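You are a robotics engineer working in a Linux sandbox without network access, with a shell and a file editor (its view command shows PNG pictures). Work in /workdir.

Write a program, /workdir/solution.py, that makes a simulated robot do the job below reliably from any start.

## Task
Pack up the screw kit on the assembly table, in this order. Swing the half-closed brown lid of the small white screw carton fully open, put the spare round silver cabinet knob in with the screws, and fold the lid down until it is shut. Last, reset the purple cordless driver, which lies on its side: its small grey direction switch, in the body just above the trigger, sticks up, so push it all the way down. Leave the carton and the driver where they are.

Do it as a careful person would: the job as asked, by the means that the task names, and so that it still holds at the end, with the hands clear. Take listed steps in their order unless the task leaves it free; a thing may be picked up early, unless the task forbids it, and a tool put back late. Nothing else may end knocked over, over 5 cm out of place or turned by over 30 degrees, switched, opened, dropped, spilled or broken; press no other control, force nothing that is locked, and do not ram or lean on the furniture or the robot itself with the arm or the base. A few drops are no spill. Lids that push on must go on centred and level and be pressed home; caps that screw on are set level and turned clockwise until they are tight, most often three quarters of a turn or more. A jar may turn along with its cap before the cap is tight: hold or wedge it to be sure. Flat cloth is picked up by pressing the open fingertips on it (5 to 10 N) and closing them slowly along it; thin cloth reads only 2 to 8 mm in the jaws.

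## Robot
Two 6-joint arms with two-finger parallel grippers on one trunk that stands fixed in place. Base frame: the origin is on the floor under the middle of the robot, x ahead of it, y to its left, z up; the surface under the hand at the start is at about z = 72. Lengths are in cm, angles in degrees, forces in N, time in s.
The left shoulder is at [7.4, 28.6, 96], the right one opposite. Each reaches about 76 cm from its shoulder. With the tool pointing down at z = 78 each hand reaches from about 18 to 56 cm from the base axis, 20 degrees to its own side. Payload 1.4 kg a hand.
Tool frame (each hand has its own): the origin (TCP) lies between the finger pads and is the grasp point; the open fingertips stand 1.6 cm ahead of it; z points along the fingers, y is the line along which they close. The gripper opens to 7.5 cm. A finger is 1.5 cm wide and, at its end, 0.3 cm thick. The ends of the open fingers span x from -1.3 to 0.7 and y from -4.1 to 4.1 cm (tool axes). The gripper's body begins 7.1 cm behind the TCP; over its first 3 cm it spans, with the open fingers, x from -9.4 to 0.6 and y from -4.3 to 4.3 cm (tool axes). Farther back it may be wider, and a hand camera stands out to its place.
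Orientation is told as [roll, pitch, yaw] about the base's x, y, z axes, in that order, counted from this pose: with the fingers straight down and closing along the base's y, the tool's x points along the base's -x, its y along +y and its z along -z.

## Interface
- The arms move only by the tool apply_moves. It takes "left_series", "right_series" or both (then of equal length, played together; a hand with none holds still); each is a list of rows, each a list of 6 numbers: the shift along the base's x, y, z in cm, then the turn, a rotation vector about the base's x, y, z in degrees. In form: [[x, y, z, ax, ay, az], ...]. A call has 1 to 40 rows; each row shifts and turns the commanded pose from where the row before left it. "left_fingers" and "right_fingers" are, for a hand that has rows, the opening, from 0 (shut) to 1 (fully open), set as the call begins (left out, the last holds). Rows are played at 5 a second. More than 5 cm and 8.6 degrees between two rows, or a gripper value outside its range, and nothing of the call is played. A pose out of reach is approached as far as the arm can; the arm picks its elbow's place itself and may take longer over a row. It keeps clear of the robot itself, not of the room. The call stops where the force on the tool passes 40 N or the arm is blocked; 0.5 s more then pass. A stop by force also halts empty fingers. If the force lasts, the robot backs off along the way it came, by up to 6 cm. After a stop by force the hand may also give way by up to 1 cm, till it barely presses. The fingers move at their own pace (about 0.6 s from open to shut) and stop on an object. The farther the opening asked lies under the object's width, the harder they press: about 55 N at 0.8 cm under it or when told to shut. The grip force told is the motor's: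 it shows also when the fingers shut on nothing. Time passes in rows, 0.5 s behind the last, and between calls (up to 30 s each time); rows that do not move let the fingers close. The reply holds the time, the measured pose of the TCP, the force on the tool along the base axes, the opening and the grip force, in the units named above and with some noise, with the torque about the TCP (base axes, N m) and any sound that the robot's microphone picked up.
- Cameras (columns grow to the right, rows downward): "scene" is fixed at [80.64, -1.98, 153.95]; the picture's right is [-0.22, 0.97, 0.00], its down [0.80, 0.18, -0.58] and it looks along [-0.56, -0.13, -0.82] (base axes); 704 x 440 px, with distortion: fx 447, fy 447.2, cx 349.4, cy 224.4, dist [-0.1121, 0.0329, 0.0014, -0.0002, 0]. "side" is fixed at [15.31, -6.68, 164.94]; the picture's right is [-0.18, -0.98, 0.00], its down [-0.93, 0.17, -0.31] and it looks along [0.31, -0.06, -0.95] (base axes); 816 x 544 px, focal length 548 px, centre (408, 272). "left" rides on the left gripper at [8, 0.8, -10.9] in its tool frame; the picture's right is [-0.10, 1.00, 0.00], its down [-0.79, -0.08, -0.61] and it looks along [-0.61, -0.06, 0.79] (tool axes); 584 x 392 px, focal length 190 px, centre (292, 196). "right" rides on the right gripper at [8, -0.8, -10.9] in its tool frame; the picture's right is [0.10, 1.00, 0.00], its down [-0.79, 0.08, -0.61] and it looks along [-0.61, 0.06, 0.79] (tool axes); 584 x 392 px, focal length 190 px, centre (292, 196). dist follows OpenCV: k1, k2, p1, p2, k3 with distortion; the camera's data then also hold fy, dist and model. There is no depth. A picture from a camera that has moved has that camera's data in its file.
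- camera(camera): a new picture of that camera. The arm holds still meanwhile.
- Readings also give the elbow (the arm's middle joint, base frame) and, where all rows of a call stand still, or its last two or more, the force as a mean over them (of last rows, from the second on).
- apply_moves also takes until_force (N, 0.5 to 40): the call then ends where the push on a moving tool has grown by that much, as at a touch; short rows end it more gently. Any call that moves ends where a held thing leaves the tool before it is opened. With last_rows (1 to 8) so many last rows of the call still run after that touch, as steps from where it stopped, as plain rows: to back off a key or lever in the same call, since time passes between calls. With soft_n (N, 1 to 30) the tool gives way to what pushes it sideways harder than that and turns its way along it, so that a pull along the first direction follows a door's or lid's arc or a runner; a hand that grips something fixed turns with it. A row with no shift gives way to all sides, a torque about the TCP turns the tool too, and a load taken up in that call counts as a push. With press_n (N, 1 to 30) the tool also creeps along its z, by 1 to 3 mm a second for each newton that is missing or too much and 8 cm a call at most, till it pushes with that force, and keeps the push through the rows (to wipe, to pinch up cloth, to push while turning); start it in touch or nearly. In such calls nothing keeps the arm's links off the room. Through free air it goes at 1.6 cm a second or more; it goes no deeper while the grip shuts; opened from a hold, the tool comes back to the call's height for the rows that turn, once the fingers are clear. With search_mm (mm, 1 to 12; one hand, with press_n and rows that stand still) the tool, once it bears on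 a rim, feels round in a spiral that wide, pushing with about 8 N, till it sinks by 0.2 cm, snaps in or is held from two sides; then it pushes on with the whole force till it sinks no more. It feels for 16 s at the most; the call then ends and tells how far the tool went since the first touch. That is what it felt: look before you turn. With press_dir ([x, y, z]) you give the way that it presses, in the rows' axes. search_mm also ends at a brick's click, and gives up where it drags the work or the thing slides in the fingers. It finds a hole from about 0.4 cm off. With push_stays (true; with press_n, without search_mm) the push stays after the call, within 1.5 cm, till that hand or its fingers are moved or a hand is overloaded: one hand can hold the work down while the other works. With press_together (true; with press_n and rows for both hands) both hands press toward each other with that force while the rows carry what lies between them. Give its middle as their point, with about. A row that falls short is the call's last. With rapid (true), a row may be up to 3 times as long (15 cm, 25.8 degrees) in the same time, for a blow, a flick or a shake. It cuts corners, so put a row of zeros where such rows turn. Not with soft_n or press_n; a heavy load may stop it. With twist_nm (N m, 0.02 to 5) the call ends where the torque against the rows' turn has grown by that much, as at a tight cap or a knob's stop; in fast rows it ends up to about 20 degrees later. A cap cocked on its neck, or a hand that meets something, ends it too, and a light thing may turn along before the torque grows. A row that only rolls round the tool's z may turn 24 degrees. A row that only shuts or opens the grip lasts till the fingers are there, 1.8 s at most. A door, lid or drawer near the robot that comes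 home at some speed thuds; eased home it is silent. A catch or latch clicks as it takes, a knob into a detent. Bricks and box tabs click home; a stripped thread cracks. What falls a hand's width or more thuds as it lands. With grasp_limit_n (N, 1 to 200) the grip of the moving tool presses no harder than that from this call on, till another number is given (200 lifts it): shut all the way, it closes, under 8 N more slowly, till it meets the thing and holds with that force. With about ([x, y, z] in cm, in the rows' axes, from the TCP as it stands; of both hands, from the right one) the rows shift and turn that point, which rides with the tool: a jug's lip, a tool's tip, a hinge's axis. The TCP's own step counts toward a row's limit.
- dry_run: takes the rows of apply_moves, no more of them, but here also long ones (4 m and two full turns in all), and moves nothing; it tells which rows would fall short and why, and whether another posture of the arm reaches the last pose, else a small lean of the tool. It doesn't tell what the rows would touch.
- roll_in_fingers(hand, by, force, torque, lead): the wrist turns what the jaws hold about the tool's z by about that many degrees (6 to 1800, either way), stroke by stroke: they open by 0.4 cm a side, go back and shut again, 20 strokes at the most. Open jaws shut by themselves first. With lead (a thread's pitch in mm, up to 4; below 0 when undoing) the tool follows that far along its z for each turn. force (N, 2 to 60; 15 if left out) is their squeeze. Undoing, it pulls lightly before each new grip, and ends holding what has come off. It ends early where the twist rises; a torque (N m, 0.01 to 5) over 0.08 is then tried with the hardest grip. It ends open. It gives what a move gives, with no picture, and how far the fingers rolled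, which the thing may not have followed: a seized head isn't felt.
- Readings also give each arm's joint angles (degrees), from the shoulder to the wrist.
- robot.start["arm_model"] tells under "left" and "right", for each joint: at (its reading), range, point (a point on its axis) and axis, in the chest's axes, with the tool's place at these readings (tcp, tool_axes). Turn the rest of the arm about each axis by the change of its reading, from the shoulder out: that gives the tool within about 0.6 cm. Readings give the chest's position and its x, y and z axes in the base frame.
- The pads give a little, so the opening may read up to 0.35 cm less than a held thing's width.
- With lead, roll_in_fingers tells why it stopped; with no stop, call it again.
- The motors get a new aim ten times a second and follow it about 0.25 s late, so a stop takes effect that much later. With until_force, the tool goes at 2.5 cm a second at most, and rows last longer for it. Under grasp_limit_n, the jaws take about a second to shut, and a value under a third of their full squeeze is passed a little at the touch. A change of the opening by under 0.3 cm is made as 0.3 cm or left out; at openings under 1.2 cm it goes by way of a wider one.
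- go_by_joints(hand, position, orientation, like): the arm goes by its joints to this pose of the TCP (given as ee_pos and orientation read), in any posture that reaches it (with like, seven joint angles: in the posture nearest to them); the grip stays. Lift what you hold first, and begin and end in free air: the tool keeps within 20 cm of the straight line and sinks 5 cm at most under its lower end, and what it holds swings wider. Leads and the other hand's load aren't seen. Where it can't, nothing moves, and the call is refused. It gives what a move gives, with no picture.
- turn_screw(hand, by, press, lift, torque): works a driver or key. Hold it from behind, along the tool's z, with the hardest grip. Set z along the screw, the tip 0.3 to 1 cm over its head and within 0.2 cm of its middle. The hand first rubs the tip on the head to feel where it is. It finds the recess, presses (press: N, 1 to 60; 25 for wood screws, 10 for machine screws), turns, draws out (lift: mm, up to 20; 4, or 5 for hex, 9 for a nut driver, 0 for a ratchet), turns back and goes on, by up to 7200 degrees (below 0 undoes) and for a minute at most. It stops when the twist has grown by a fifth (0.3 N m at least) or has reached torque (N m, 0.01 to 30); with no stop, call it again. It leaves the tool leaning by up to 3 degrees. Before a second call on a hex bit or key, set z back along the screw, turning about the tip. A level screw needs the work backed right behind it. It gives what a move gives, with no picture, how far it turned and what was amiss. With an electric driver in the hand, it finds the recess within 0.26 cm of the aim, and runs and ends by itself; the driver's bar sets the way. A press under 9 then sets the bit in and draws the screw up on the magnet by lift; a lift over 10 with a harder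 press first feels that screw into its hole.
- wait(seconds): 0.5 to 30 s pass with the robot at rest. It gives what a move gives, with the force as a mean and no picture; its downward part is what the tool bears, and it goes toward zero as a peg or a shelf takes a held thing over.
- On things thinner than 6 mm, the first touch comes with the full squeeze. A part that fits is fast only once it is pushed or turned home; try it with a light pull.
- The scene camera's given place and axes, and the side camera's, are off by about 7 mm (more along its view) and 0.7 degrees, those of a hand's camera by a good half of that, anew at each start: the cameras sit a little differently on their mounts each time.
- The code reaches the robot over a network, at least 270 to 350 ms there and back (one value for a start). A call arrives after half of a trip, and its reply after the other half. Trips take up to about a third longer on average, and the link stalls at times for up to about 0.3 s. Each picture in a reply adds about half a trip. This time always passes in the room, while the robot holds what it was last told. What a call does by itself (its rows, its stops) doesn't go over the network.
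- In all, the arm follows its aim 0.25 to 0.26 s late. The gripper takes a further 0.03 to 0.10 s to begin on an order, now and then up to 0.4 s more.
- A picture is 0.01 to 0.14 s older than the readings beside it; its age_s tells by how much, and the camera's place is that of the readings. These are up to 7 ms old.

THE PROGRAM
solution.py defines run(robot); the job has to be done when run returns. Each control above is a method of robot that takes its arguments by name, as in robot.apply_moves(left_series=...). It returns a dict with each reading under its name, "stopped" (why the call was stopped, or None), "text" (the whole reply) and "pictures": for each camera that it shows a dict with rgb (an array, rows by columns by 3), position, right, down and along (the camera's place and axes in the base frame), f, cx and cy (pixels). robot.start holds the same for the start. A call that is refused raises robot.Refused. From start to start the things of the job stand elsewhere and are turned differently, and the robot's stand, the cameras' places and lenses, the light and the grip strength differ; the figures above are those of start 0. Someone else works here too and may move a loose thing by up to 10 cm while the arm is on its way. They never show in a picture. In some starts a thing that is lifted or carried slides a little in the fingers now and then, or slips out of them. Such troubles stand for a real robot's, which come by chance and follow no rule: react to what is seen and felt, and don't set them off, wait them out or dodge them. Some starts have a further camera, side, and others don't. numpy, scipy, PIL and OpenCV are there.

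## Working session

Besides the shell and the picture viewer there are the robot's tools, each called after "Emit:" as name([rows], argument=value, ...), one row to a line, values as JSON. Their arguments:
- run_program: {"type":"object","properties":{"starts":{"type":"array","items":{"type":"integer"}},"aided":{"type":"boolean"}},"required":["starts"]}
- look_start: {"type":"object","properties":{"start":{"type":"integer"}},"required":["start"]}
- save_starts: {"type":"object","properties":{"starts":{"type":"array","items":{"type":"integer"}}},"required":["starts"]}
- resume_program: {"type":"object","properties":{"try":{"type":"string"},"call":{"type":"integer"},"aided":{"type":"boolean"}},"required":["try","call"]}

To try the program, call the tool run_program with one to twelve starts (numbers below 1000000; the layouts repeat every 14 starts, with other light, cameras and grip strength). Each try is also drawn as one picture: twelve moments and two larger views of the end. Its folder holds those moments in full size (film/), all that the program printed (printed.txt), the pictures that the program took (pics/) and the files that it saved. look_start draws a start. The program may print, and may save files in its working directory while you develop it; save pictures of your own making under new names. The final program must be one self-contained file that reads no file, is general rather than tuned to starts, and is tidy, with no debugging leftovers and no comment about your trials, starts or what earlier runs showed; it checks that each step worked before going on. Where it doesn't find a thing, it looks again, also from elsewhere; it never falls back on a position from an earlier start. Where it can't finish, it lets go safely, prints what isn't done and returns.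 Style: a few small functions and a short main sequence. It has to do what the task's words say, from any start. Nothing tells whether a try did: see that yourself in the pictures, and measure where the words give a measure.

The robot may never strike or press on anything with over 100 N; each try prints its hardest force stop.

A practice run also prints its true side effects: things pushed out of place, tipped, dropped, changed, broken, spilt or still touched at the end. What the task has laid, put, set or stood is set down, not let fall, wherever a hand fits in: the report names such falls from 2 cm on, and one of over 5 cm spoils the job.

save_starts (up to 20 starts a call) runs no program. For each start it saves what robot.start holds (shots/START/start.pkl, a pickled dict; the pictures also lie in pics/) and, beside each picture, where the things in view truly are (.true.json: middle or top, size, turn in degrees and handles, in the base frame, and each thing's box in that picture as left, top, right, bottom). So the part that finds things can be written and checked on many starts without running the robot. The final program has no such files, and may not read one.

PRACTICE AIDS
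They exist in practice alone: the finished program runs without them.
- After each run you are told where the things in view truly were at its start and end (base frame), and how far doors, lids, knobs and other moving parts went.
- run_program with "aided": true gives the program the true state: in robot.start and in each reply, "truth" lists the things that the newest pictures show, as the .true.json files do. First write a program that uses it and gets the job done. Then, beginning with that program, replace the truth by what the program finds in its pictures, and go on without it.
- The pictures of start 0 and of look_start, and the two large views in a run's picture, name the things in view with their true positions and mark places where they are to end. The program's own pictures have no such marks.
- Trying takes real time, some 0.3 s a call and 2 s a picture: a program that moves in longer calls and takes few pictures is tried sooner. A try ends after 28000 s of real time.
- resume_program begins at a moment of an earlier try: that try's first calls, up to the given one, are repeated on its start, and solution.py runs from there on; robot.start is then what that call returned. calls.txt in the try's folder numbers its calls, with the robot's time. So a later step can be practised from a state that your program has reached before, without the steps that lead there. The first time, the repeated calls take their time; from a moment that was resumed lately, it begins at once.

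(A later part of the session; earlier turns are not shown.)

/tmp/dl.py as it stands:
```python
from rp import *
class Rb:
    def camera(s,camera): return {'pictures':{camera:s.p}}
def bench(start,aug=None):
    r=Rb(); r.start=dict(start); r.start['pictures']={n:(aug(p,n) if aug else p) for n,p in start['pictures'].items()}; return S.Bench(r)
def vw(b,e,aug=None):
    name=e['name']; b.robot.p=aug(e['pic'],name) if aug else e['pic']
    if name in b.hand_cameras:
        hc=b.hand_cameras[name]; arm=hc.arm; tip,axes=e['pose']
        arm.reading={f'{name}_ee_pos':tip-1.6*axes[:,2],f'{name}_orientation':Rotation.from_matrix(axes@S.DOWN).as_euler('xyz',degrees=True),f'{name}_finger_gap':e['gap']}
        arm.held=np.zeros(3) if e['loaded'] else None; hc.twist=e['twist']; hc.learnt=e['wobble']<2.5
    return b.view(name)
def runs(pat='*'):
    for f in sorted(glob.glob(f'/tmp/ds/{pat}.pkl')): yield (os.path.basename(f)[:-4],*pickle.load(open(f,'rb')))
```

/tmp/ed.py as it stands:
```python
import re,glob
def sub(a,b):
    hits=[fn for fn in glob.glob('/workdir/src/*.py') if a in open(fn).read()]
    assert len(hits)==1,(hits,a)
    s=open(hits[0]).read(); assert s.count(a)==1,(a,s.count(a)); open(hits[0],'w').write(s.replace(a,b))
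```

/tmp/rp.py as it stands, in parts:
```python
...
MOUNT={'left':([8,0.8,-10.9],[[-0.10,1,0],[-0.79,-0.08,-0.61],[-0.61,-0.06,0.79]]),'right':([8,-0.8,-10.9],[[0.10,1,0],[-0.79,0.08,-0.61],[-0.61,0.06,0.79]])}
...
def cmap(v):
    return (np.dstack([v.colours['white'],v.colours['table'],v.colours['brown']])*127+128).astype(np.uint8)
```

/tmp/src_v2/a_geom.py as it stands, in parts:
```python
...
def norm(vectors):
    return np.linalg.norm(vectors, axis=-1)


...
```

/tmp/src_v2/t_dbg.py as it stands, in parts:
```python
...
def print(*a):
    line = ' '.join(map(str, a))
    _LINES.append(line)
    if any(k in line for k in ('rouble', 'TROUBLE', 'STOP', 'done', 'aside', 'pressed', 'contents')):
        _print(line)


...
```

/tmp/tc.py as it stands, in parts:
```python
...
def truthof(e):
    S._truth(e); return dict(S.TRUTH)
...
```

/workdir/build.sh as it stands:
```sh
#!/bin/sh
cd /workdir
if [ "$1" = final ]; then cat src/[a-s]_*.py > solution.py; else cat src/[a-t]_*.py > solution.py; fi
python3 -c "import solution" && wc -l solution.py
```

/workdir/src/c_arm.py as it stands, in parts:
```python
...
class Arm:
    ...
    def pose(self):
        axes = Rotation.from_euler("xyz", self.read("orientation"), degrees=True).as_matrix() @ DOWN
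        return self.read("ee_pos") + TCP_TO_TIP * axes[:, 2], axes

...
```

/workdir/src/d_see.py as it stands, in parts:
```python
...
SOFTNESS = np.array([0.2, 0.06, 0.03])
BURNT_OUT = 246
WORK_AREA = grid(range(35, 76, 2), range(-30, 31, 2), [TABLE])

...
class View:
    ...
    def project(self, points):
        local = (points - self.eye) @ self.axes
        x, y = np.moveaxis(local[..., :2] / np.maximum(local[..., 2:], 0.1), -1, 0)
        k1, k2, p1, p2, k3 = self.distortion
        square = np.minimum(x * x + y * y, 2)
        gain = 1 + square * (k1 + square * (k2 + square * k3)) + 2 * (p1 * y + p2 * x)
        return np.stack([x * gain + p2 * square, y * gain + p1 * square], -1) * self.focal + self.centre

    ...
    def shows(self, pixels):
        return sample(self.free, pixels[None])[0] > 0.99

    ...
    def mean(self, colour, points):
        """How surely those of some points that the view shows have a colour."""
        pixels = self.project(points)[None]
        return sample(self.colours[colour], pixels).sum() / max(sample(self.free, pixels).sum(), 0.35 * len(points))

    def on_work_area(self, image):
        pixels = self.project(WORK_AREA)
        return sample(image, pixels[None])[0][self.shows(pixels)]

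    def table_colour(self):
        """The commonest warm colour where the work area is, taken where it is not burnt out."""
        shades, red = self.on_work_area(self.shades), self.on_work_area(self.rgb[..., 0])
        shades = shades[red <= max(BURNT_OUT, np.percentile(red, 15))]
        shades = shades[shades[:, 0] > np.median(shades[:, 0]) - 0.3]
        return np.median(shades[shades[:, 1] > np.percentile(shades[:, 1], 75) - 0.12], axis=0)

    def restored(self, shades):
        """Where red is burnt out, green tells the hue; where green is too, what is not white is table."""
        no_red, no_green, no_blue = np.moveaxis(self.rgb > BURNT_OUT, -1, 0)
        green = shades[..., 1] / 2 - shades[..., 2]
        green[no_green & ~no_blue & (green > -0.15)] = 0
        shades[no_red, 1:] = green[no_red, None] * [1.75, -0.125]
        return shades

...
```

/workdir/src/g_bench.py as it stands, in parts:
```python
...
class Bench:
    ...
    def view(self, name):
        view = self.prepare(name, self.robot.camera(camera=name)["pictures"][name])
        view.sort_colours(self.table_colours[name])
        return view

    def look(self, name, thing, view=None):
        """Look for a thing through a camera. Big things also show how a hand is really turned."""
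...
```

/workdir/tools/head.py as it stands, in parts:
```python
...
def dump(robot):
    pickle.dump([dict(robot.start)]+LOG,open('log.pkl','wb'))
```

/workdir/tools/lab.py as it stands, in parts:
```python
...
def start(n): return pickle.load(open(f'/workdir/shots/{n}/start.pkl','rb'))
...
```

Emit:
save_starts(starts=[300,301,302,303,304,305,306,307,308,309,310,311,312,313,314,315,316,317,318,319])

```text
shots/300: start.pkl, pics/000_scene.true.json, pics/000_right.true.json, pics/000_left.true.json, pics/000_side.true.json
shots/301: start.pkl, pics/000_scene.true.json, pics/000_right.true.json, pics/000_left.true.json, pics/000_side.true.json
shots/302: start.pkl, pics/000_scene.true.json, pics/000_right.true.json, pics/000_left.true.json, pics/000_side.true.json
shots/303: start.pkl, pics/000_scene.true.json, pics/000_right.true.json, pics/000_left.true.json, pics/000_side.true.json
shots/304: start.pkl, pics/000_scene.true.json, pics/000_right.true.json, pics/000_left.true.json, pics/000_side.true.json
shots/305: start.pkl, pics/000_scene.true.json, pics/000_right.true.json, pics/000_left.true.json, pics/000_side.true.json
shots/306: start.pkl, pics/000_scene.true.json, pics/000_right.true.json, pics/000_left.true.json, pics/000_side.true.json
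shots/307: start.pkl, pics/000_scene.true.json, pics/000_right.true.json, pics/000_left.true.json, pics/000_side.true.json
shots/308: start.pkl, pics/000_scene.true.json, pics/000_right.true.json, pics/000_left.true.json, pics/000_side.true.json
shots/309: start.pkl, pics/000_scene.true.json, pics/000_right.true.json, pics/000_left.true.json, pics/000_side.true.json
shots/310: start.pkl, pics/000_scene.true.json, pics/000_right.true.json, pics/000_left.true.json, pics/000_side.true.json
shots/311: start.pkl, pics/000_scene.true.json, pics/000_right.true.json, pics/000_left.true.json, pics/000_side.true.json
shots/312: start.pkl, pics/000_scene.true.json, pics/000_right.true.json, pics/000_left.true.json, pics/000_side.true.json
shots/313: start.pkl, pics/000_scene.true.json, pics/000_right.true.json, pics/000_left.true.json, pics/000_side.true.json
shots/314: start.pkl, pics/000_scene.true.json, pics/000_right.true.json, pics/000_left.true.json, pics/000_side.true.json
shots/315: start.pkl, pics/000_scene.true.json, pics/000_right.true.json, pics/000_left.true.json, pics/000_side.true.json
shots/316: start.pkl, pics/000_scene.true.json, pics/000_right.true.json, pics/000_left.true.json, pics/000_side.true.json
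shots/317: start.pkl, pics/000_scene.true.json, pics/000_right.true.json, pics/000_left.true.json, pics/000_side.true.json
shots/318: start.pkl, pics/000_scene.true.json, pics/000_right.true.json, pics/000_left.true.json, pics/000_side.true.json
shots/319: start.pkl, pics/000_scene.true.json, pics/000_right.true.json, pics/000_left.true.json, pics/000_side.true.json
```

Emit:
save_starts(starts=[320,321,322,323,324,325,326,327,328,329,330,331,332,333,334,335,336,337,338,339])

```text
shots/320: start.pkl, pics/000_scene.true.json, pics/000_right.true.json, pics/000_left.true.json, pics/000_side.true.json
shots/321: start.pkl, pics/000_scene.true.json, pics/000_right.true.json, pics/000_left.true.json, pics/000_side.true.json
shots/322: start.pkl, pics/000_scene.true.json, pics/000_right.true.json, pics/000_left.true.json, pics/000_side.true.json
shots/323: start.pkl, pics/000_scene.true.json, pics/000_right.true.json, pics/000_left.true.json, pics/000_side.true.json
shots/324: start.pkl, pics/000_scene.true.json, pics/000_right.true.json, pics/000_left.true.json, pics/000_side.true.json
shots/325: start.pkl, pics/000_scene.true.json, pics/000_right.true.json, pics/000_left.true.json, pics/000_side.true.json
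shots/326: start.pkl, pics/000_scene.true.json, pics/000_right.true.json, pics/000_left.true.json, pics/000_side.true.json
shots/327: start.pkl, pics/000_scene.true.json, pics/000_right.true.json, pics/000_left.true.json, pics/000_side.true.json
shots/328: start.pkl, pics/000_scene.true.json, pics/000_right.true.json, pics/000_left.true.json, pics/000_side.true.json
shots/329: start.pkl, pics/000_scene.true.json, pics/000_right.true.json, pics/000_left.true.json, pics/000_side.true.json
shots/330: start.pkl, pics/000_scene.true.json, pics/000_right.true.json, pics/000_left.true.json, pics/000_side.true.json
shots/331: start.pkl, pics/000_scene.true.json, pics/000_right.true.json, pics/000_left.true.json, pics/000_side.true.json
shots/332: start.pkl, pics/000_scene.true.json, pics/000_right.true.json, pics/000_left.true.json, pics/000_side.true.json
shots/333: start.pkl, pics/000_scene.true.json, pics/000_right.true.json, pics/000_left.true.json, pics/000_side.true.json
shots/334: start.pkl, pics/000_scene.true.json, pics/000_right.true.json, pics/000_left.true.json, pics/000_side.true.json
shots/335: start.pkl, pics/000_scene.true.json, pics/000_right.true.json, pics/000_left.true.json, pics/000_side.true.json
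shots/336: start.pkl, pics/000_scene.true.json, pics/000_right.true.json, pics/000_left.true.json, pics/000_side.true.json
shots/337: start.pkl, pics/000_scene.true.json, pics/000_right.true.json, pics/000_left.true.json, pics/000_side.true.json
shots/338: start.pkl, pics/000_scene.true.json, pics/000_right.true.json, pics/000_left.true.json, pics/000_side.true.json
shots/339: start.pkl, pics/000_scene.true.json, pics/000_right.true.json, pics/000_left.true.json, pics/000_side.true.json
```

Emit:
save_starts(starts=[340,341,342,343,344,345,346,347,348,349,350,351,352,353,354,355,356,357,358,359])

```text
shots/340: start.pkl, pics/000_scene.true.json, pics/000_right.true.json, pics/000_left.true.json, pics/000_side.true.json
shots/341: start.pkl, pics/000_scene.true.json, pics/000_right.true.json, pics/000_left.true.json, pics/000_side.true.json
shots/342: start.pkl, pics/000_scene.true.json, pics/000_right.true.json, pics/000_left.true.json, pics/000_side.true.json
shots/343: start.pkl, pics/000_scene.true.json, pics/000_right.true.json, pics/000_left.true.json, pics/000_side.true.json
shots/344: start.pkl, pics/000_scene.true.json, pics/000_right.true.json, pics/000_left.true.json, pics/000_side.true.json
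shots/345: start.pkl, pics/000_scene.true.json, pics/000_right.true.json, pics/000_left.true.json, pics/000_side.true.json
shots/346: start.pkl, pics/000_scene.true.json, pics/000_right.true.json, pics/000_left.true.json, pics/000_side.true.json
shots/347: start.pkl, pics/000_scene.true.json, pics/000_right.true.json, pics/000_left.true.json, pics/000_side.true.json
shots/348: start.pkl, pics/000_scene.true.json, pics/000_right.true.json, pics/000_left.true.json, pics/000_side.true.json
shots/349: start.pkl, pics/000_scene.true.json, pics/000_right.true.json, pics/000_left.true.json, pics/000_side.true.json
shots/350: start.pkl, pics/000_scene.true.json, pics/000_right.true.json, pics/000_left.true.json, pics/000_side.true.json
shots/351: start.pkl, pics/000_scene.true.json, pics/000_right.true.json, pics/000_left.true.json, pics/000_side.true.json
shots/352: start.pkl, pics/000_scene.true.json, pics/000_right.true.json, pics/000_left.true.json, pics/000_side.true.json
shots/353: start.pkl, pics/000_scene.true.json, pics/000_right.true.json, pics/000_left.true.json, pics/000_side.true.json
shots/354: start.pkl, pics/000_scene.true.json, pics/000_right.true.json, pics/000_left.true.json, pics/000_side.true.json
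shots/355: start.pkl, pics/000_scene.true.json, pics/000_right.true.json, pics/000_left.true.json, pics/000_side.true.json
shots/356: start.pkl, pics/000_scene.true.json, pics/000_right.true.json, pics/000_left.true.json, pics/000_side.true.json
shots/357: start.pkl, pics/000_scene.true.json, pics/000_right.true.json, pics/000_left.true.json, pics/000_side.true.json
shots/358: start.pkl, pics/000_scene.true.json, pics/000_right.true.json, pics/000_left.true.json, pics/000_side.true.json
shots/359: start.pkl, pics/000_scene.true.json, pics/000_right.true.json, pics/000_left.true.json, pics/000_side.true.json
```

Emit:
save_starts(starts=[360,361,362,363,364,365,366,367,368,369,370,371,372,373,374,375,376,377,378,379])

```text
shots/360: start.pkl, pics/000_scene.true.json, pics/000_right.true.json, pics/000_left.true.json, pics/000_side.true.json
shots/361: start.pkl, pics/000_scene.true.json, pics/000_right.true.json, pics/000_left.true.json, pics/000_side.true.json
shots/362: start.pkl, pics/000_scene.true.json, pics/000_right.true.json, pics/000_left.true.json, pics/000_side.true.json
shots/363: start.pkl, pics/000_scene.true.json, pics/000_right.true.json, pics/000_left.true.json, pics/000_side.true.json
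shots/364: start.pkl, pics/000_scene.true.json, pics/000_right.true.json, pics/000_left.true.json, pics/000_side.true.json
shots/365: start.pkl, pics/000_scene.true.json, pics/000_right.true.json, pics/000_left.true.json, pics/000_side.true.json
shots/366: start.pkl, pics/000_scene.true.json, pics/000_right.true.json, pics/000_left.true.json, pics/000_side.true.json
shots/367: start.pkl, pics/000_scene.true.json, pics/000_right.true.json, pics/000_left.true.json, pics/000_side.true.json
shots/368: start.pkl, pics/000_scene.true.json, pics/000_right.true.json, pics/000_left.true.json, pics/000_side.true.json
shots/369: start.pkl, pics/000_scene.true.json, pics/000_right.true.json, pics/000_left.true.json, pics/000_side.true.json
shots/370: start.pkl, pics/000_scene.true.json, pics/000_right.true.json, pics/000_left.true.json, pics/000_side.true.json
shots/371: start.pkl, pics/000_scene.true.json, pics/000_right.true.json, pics/000_left.true.json, pics/000_side.true.json
shots/372: start.pkl, pics/000_scene.true.json, pics/000_right.true.json, pics/000_left.true.json, pics/000_side.true.json
shots/373: start.pkl, pics/000_scene.true.json, pics/000_right.true.json, pics/000_left.true.json, pics/000_side.true.json
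shots/374: start.pkl, pics/000_scene.true.json, pics/000_right.true.json, pics/000_left.true.json, pics/000_side.true.json
shots/375: start.pkl, pics/000_scene.true.json, pics/000_right.true.json, pics/000_left.true.json, pics/000_side.true.json
shots/376: start.pkl, pics/000_scene.true.json, pics/000_right.true.json, pics/000_left.true.json, pics/000_side.true.json
shots/377: start.pkl, pics/000_scene.true.json, pics/000_right.true.json, pics/000_left.true.json, pics/000_side.true.json
shots/378: start.pkl, pics/000_scene.true.json, pics/000_right.true.json, pics/000_left.true.json, pics/000_side.true.json
shots/379: start.pkl, pics/000_scene.true.json, pics/000_right.true.json, pics/000_left.true.json, pics/000_side.true.json
```

```bash
cd /workdir && cat > /tmp/ss.py <<'EOF'
from dl import *
import multiprocessing as mp, collections, tc
cv2.setNumThreads(1)
def one(f):
    st=pickle.load(open(f,'rb')); n=int(f.split('/')[1]); b=bench(st); out=[]; T={}
    for name in st['pictures']:
        j=json.load(open(f'shots/{n}/pics/000_{name}.true.json')); j=j if isinstance(j,list) else j.get('things') or j.get('truth')
        T.update(tc.truthof({'truth':j}))
    for name,p in st['pictures'].items():
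        b.robot.p=p; v=b.view(name); tab=b.table_colours[name]
        spots=v.on_work_area(v.colours['table']); row=dict(n=n,name=name,tab=tab,share=(spots>0).mean(),mean=spots[spots>0].mean(),cnt=len(spots),shift=name in MOUNT and S.norm(b.hand_cameras[name].shift))
        for th in b.things: th.pose=None
        for k in ('carton','driver','knob'):
            th=getattr(b,k); s=b.look(name,th,v); t=T.get(k)
            if s and name in MOUNT: v=s.view
            row[k]=None if not s else (S.norm(s.pose[:2]-t[:2]) if t is not None else -1,s.colour,s.edges,s.pose)
            if k!='knob' and not s and t is not None: th.pose=np.nan_to_num(t,nan=40)
        out.append(row)
    return out
if __name__=='__main__':
    with mp.Pool(2) as p: R=sum(p.map(one,sorted(glob.glob('shots/3??/start.pkl')),1),[])
    pickle.dump(R,open('/tmp/ss.pkl','wb'))
    for name in ('scene','side','left','right'):
        X=[r for r in R if r['name']==name]
        print(name,len(X),'tab',np.percentile([r['tab'] for r in X],[0,50,100],axis=0).T.ravel(),'share',np.percentile([r['share'] for r in X],[0,50]),'mean',np.percentile([r['mean'] for r in X],[0,5,50]),'shift0',sum(r['shift'] is not False and r['shift']==0 for r in X))
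        for k in ('carton','driver','knob'):
            ok=np.array([r[k][:3] for r in X if r[k] and r[k][0]<4] or [[0,0,0]])
            print('   ',k,'ok',len(ok),'min c,e',ok[:,1:].min(0),'wrong',[(r['n'],r[k][3][:2].round().tolist(),round(float(r[k][1]),2),round(float(r[k][2]),2)) for r in X if r[k] and r[k][0]>=4],'miss layouts',dict(collections.Counter(r['n']%14 for r in X if not r[k])) if name not in MOUNT else '')
EOF
export OMP_NUM_THREADS=1 OPENBLAS_NUM_THREADS=1; time python /tmp/ss.py
```

```text
scene 80 tab [ 5.08  5.24  5.36  0.12  0.38  0.53 -0.08 -0.05 -0.02] share [0.64 0.82] mean [0.95 0.97 0.99] shift0 0
    carton ok 74 min c,e [0.53 0.68] wrong [] miss layouts {10: 4, 9: 2}
    driver ok 80 min c,e [0.61 0.79] wrong [] miss layouts {}
    knob ok 79 min c,e [0.63 0.63] wrong [] miss layouts {11: 1}
side 80 tab [ 4.91  5.15  5.33  0.1   0.38  0.57 -0.09 -0.05 -0.03] share [0.48 0.83] mean [0.97 0.97 0.99] shift0 0
    carton ok 79 min c,e [0.55 0.77] wrong [] miss layouts {4: 1}
    driver ok 79 min c,e [0.54 0.77] wrong [] miss layouts {5: 1}
    knob ok 80 min c,e [0.7  0.78] wrong [] miss layouts {}
left 80 tab [ 5.03  5.22  5.35  0.21  0.38  0.57 -0.09 -0.05 -0.  ] share [0.14 0.86] mean [0.96 0.97 0.98] shift0 13
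    carton ok 52 min c,e [0.6 0.6] wrong [(332, [44.0, -12.0], 0.7, 0.59)] miss layouts 
    driver ok 1 min c,e [0 0] wrong [] miss layouts 
    knob ok 44 min c,e [0.59 0.5 ] wrong [] miss layouts 
right 80 tab [ 5.02  5.24  5.32  0.23  0.39  0.74 -0.09 -0.06 -0.02] share [0.14 0.81] mean [0.94 0.96 0.98] shift0 10
    carton ok 62 min c,e [0.54 0.68] wrong [] miss layouts 
    driver ok 27 min c,e [0.42 0.56] wrong [] miss layouts 
    knob ok 18 min c,e [0.61 0.62] wrong [(346, [55.0, 11.0], 0.66, 0.88), (367, [58.0, 13.0], 0.72, 0.92), (375, [51.0, 7.0], 0.66, 0.94)] miss layouts 
real	3m57.118s
user	7m32.403s
sys	0m14.040s
```

```bash
cd /workdir && cat > /tmp/r5.py <<'EOF'
from dl import *
R=pickle.load(open('/tmp/ss.pkl','rb')); X=sorted([r for r in R if r['name'] in MOUNT],key=lambda r:r['share'])
print([(r['n'],r['n']%14,r['name'],round(r['share'],2),r['cnt']) for r in X[:16]]); print('cnt',sorted(r['cnt'] for r in X)[:10])
ims=[]
for r in X[:6]:
    st=pickle.load(open(f'shots/{r["n"]}/start.pkl','rb')); b=bench(st); b.robot.p=st['pictures'][r['name']]; v=b.view(r['name']); im=v.rgb[...,::-1].copy()
    px=v.project(S.WORK_AREA)
    for p in px[v.shows(px)]: cv2.circle(im,tuple(p.astype(int)),1,(0,0,255),-1)
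    ims.append(np.vstack([cv2.resize(x,(330,220)) for x in (im,cmap(v))])); print(r['n'],b.table_colours)
cv2.imwrite('view/a.png',np.hstack(ims))
EOF
python /tmp/r5.py | sed 's/array//g;s/, dtype=float32//g;s/np.float64//g'
```

```text
[(316, 8, 'left', (0.14), 289), (342, 6, 'right', (0.14), 401), (314, 6, 'right', (0.15), 375), (306, 12, 'left', (0.67), 291), (356, 6, 'left', (0.72), 276), (374, 10, 'right', (0.73), 418), (328, 6, 'right', (0.73), 379), (346, 10, 'right', (0.74), 425), (370, 6, 'right', (0.74), 391), (378, 0, 'right', (0.75), 419), (367, 3, 'right', (0.76), 339), (342, 6, 'left', (0.76), 249), (356, 6, 'right', (0.76), 300), (330, 8, 'right', (0.77), 453), (338, 2, 'right', (0.77), 343), (350, 0, 'right', (0.77), 416)]
cnt [249, 251, 254, 257, 259, 262, 264, 266, 269, 273]
316 {'scene': ([ 5.23,  0.36, -0.05]), 'right': ([ 5.2 ,  0.34, -0.06]), 'left': ([ 5.21,  0.57, -0.06]), 'side': ([ 5.14,  0.35, -0.04])}
342 {'scene': ([ 5.28,  0.46, -0.05]), 'right': ([ 5.16,  0.74, -0.04]), 'left': ([ 5.1 ,  0.4 , -0.06]), 'side': ([ 5.24,  0.38, -0.06])}
314 {'scene': ([ 5.27,  0.4 , -0.06]), 'right': ([ 5.26,  0.57, -0.06]), 'left': ([ 5.33,  0.38, -0.07]), 'side': ([ 5.28,  0.36, -0.04])}
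306 {'scene': ([ 5.25,  0.39, -0.08]), 'right': ([ 5.15,  0.46, -0.06]), 'left': ([ 5.06,  0.42, -0.07]), 'side': ([ 5.07,  0.43, -0.07])}
356 {'scene': ([ 5.24,  0.43, -0.06]), 'right': ([ 5.16,  0.38, -0.05]), 'left': ([ 5.03,  0.44, -0.07]), 'side': ([ 5.08,  0.44, -0.06])}
374 {'scene': ([ 5.08,  0.44, -0.05]), 'right': ([ 5.15,  0.46, -0.06]), 'left': ([ 5.07,  0.44, -0.05]), 'side': ([ 5.15,  0.4 , -0.08])}
```

View /workdir/view/a.png

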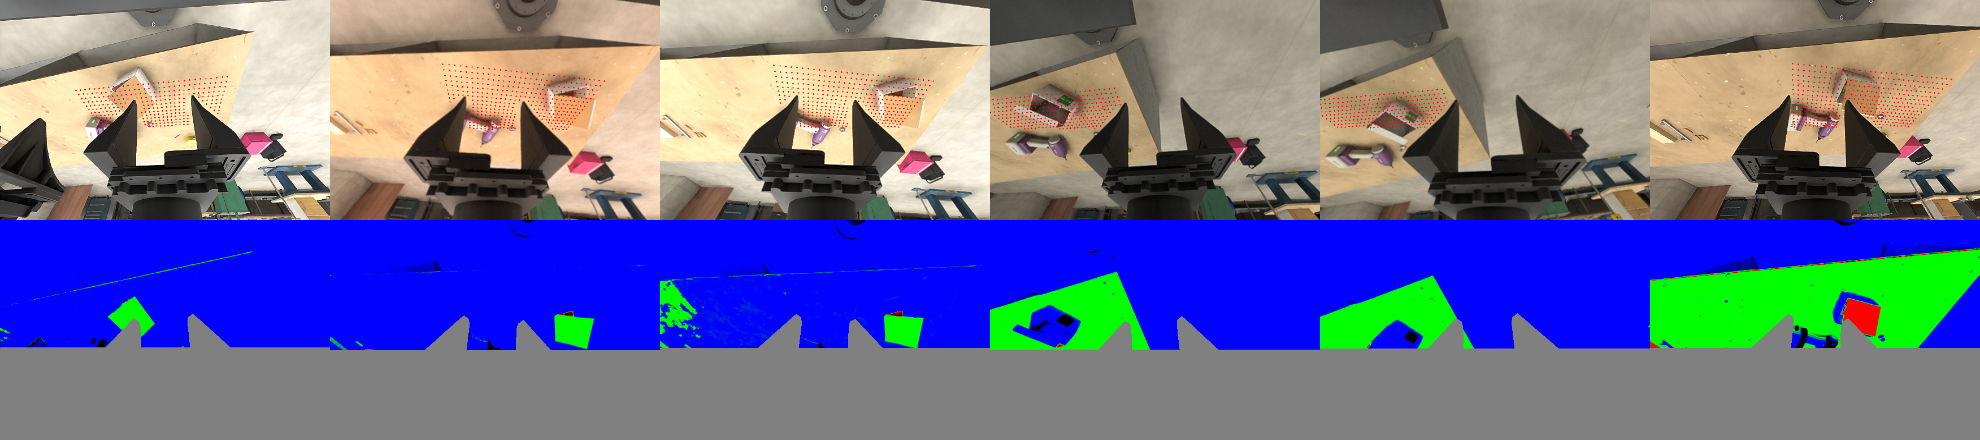

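```bash
cd /workdir && cat > /tmp/e6.py <<'EOF'
from ed import sub
sub('''        """The commonest warm colour where the work area is, taken where it is not burnt out."""
        shades, red = self.on_work_area(self.shades), self.on_work_area(self.rgb[..., 0])
        shades = shades[red <= max(BURNT_OUT, np.percentile(red, 15))]
        shades = shades[shades[:, 0] > np.median(shades[:, 0]) - 0.3]
        return np.median(shades[shades[:, 1] > np.percentile(shades[:, 1], 75) - 0.12], axis=0)
''','''        """The commonest warm colour of the work area, measured wherever it shows without being burnt out."""
        spots = self.on_work_area(self.shades)
        lightness = np.median(spots[:, 0])
        hues = spots[spots[:, 0] > lightness - 0.3] @ GREEN_OVER_BLUE
        hue = np.median(hues[hues > np.percentile(hues, 70) - 0.07])
        alike = (np.abs(self.shades @ GREEN_OVER_BLUE - hue) < 0.03) & (self.shades[..., 0] > lightness - 0.6)
        red = self.rgb[..., 0]
        return np.median(self.shades[alike & (red <= max(BURNT_OUT, np.percentile(red[alike], 3)))], axis=0)
''')
sub("        green = shades[..., 1] / 2 - shades[..., 2]\n","        green = shades @ GREEN_OVER_BLUE\n")
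sub("BURNT_OUT = 246\n","GREEN_OVER_BLUE = np.array([0, 0.5, -1])\nBURNT_OUT = 246\n")
EOF
python /tmp/e6.py && ./build.sh && cat > /tmp/r6.py <<'EOF'
from dl import *
rows=[]
for f in sorted(glob.glob('shots/*/start.pkl')):
    st=pickle.load(open(f,'rb')); b=bench(st); T=[b.table_colours]
    for g in (1.1,1.25,0.7): T.append(bench(st,lambda p,n:dict(p,rgb=np.clip(p['rgb']*g,0,255).astype(np.uint8))).table_colours)
    for name,p in st['pictures'].items():
        b.robot.p=p; v=b.view(name); sp=v.on_work_area(v.colours['table']); red=v.on_work_area(v.rgb[...,0]); sh=v.on_work_area(v.shades)
        m=(sp>0)&(red<240); ref=np.median(sh[m],0)-T[0][name] if m.sum()>60 else np.zeros(3)
        rows.append((int(f.split('/')[1]),name,(sp>0).mean(),sp[sp>0].mean(),*ref[1:],*[x for t in T[1:] for x in (t[name]-T[0][name])[1:]]))
A=np.array([r[2:] for r in rows]); print('share mean | ref-est | x1.1 | x1.25 | x0.7')
for q in (0,1,50,99,100): print(q,np.percentile(A,q,axis=0).round(3))
for k in np.argsort(A[:,0])[:4]: print(rows[k][:2],A[k])
for k in np.argsort(-np.abs(A[:,6]))[:4]: print(rows[k][:2],A[k])
EOF
python /tmp/r6.py
```

```text
1579 solution.py
share mean | ref-est | x1.1 | x1.25 | x0.7
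0 [ 0.48  0.95 -0.01 -0.   -0.22 -0.01 -0.34 -0.07 -0.14 -0.05]
1 [ 0.54  0.96 -0.01 -0.    0.   -0.   -0.14 -0.01 -0.05 -0.02]
50 [ 0.83  0.98  0.    0.    0.   -0.    0.01 -0.   -0.01  0.  ]
99 [ 0.97  1.    0.01  0.    0.02  0.01  0.04  0.02 -0.    0.  ]
100 [ 0.98  1.    0.02  0.01  0.03  0.02  0.12  0.1  -0.    0.  ]
(320, 'side') [ 0.48  0.97 -0.    0.    0.   -0.    0.   -0.   -0.01  0.  ]
(376, 'side') [ 0.49  0.97 -0.    0.    0.   -0.    0.01 -0.   -0.01  0.  ]
(301, 'side') [ 0.51  0.97  0.    0.    0.   -0.    0.01 -0.   -0.01  0.  ]
(0, 'side') [ 0.51  0.98 -0.    0.    0.   -0.    0.01 -0.   -0.01  0.  ]
(310, 'side') [ 0.82  0.99  0.    0.   -0.22 -0.01 -0.34  0.04 -0.14 -0.05]
(369, 'scene') [ 0.82  0.98  0.    0.   -0.07  0.02 -0.29  0.03 -0.11 -0.04]
(339, 'right') [ 0.77  0.97  0.    0.   -0.08  0.01 -0.27  0.03 -0.13 -0.05]
(340, 'right') [ 0.81  0.97  0.    0.    0.   -0.   -0.23 -0.04 -0.04 -0.01]
```

```bash
cd /workdir && cat > /tmp/r7.py <<'EOF'
from dl import *
ims=[]
for n,name in ((310,'side'),(369,'scene'),(339,'right'),(316,'left'),(342,'right')):
    st=pickle.load(open(f'shots/{n}/start.pkl','rb')); b=bench(st); b.robot.p=st['pictures'][name]; v=b.view(name)
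    rgb=v.on_work_area(v.rgb); print(n,name,b.table_colours[name],np.percentile(rgb,[10,50,90],axis=0).ravel())
    ims.append(np.vstack([cv2.resize(x,(390,260)) for x in (v.rgb[...,::-1],cmap(v))]))
cv2.imwrite('view/a.png',np.hstack(ims))
EOF
python /tmp/r7.py
```

```text
310 side [ 5.32  0.37 -0.06] [193.7 169.  146.9 254.  253.  200.  255.  255.  215. ]
369 scene [ 5.29  0.36 -0.06] [199.  167.3 156.6 254.  251.  199.5 255.  255.  218. ]
339 right [ 5.3   0.41 -0.06] [173.6 149.7 131.8 254.  248.  193.  255.  255.  215. ]
316 left [ 5.31  0.37 -0.05] [218.  178.8 126.8 253.  227.  179.  255.  239.  189. ]
342 right [ 5.22  0.53 -0.03] [164. 132. 103. 242. 187. 139. 255. 211. 159.]
```

View /workdir/view/a.png

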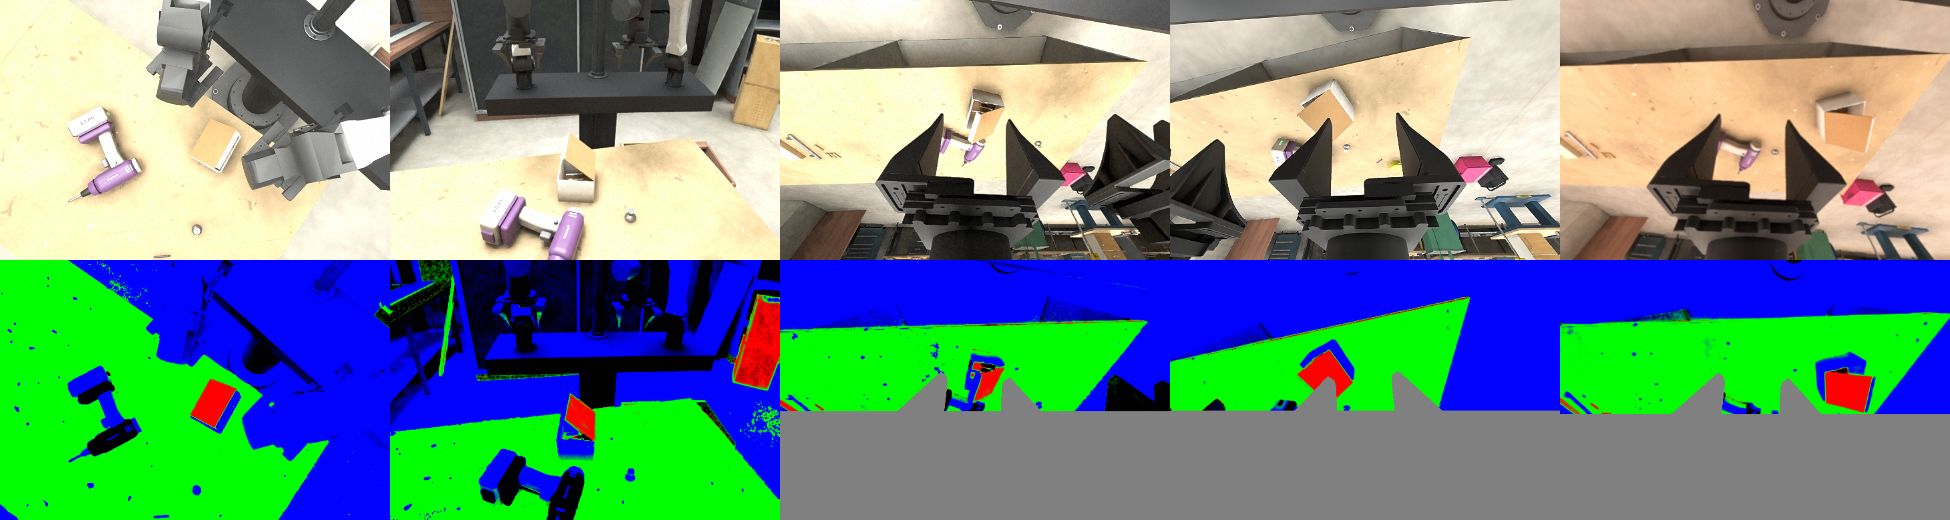

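```bash
cd /workdir && cat > /tmp/r8.py <<'EOF'
from dl import *
rows=[]
for f in sorted(glob.glob('shots/3??/start.pkl')):
    st=pickle.load(open(f,'rb')); b=bench(st)
    for name in MOUNT:
        b.robot.p=st['pictures'][name]; v=b.view(name); g=v.rgb[...,1].astype(np.float32); m=cv2.erode((v.colours['table']>0).astype(np.uint8),np.ones((7,7)))>0
        noise=np.std((v.shades[...,1]-cv2.GaussianBlur(v.shades[...,1],(0,0),2))[m])
        L=np.log(g+8); gr=lambda s:np.percentile(np.hypot(*np.gradient(cv2.GaussianBlur(L,(0,0),s)))[170:260,140:440],99)
        rows.append((int(f.split('/')[1]),name,np.median(v.on_work_area(g)),noise,gr(.5)/gr(2),*b.table_colours[name][1:]))
A=np.array([r[2:] for r in rows])
for j,k in enumerate(('green','noise','sharp','warm','purple')):
    o=np.argsort(A[:,j]); f=lambda ks:' '.join(f'{rows[i][0]}{rows[i][1][0]}:{A[i,j]:.3g}' for i in ks); print(k,f(o[:5]),'|',f'{np.median(A[:,j]):.3g}','|',f(o[-5:]))
EOF
python /tmp/r8.py
```

```text
green 347r:147 371r:148 329l:148 356l:150 306l:153 | 184 | 366l:213 321l:215 340r:221 316l:227 339r:248
noise 333l:0.00482 319l:0.00485 307r:0.00497 334l:0.00561 334r:0.00587 | 0.00909 | 359r:0.013 340r:0.0134 375l:0.0136 363l:0.0141 339r:0.015
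sharp 302l:1.75 301l:1.77 327l:1.8 351l:1.83 336l:1.84 | 2.27 | 330r:3 368r:3 337l:3.02 356r:3.09 357r:3.11
warm 319l:0.206 322r:0.229 341r:0.236 307l:0.26 318r:0.261 | 0.377 | 338l:0.475 363r:0.478 377l:0.493 363l:0.529 342r:0.534
purple 337r:-0.0902 308l:-0.0893 357r:-0.0824 315l:-0.0822 361l:-0.078 | -0.0543 | 307l:-0.0253 307r:-0.025 322l:-0.0206 348l:-0.0193 300l:-0.0048
```

```bash
cd /workdir; ls; cat build.sh; wc -l src/*.py; ls runs | tail -5
```

```text
build.sh
final_v1.py
pics
runs
shots
solution.py
src
start0
tools
view
#!/bin/sh
cd /workdir
if [ "$1" = final ]; then cat src/[a-s]_*.py > solution.py; else cat src/[a-t]_*.py > solution.py; fi
python3 -c "import solution" && wc -l solution.py
   49 src/a_geom.py
  127 src/b_model.py
  223 src/c_arm.py
  215 src/d_see.py
   43 src/e_eyes.py
  148 src/f_things.py
  165 src/g_bench.py
  401 src/h_steps.py
  208 src/t_dbg.py
 1579 total
036_start233
036_start235
036_start236
036_start237
036_start238
```

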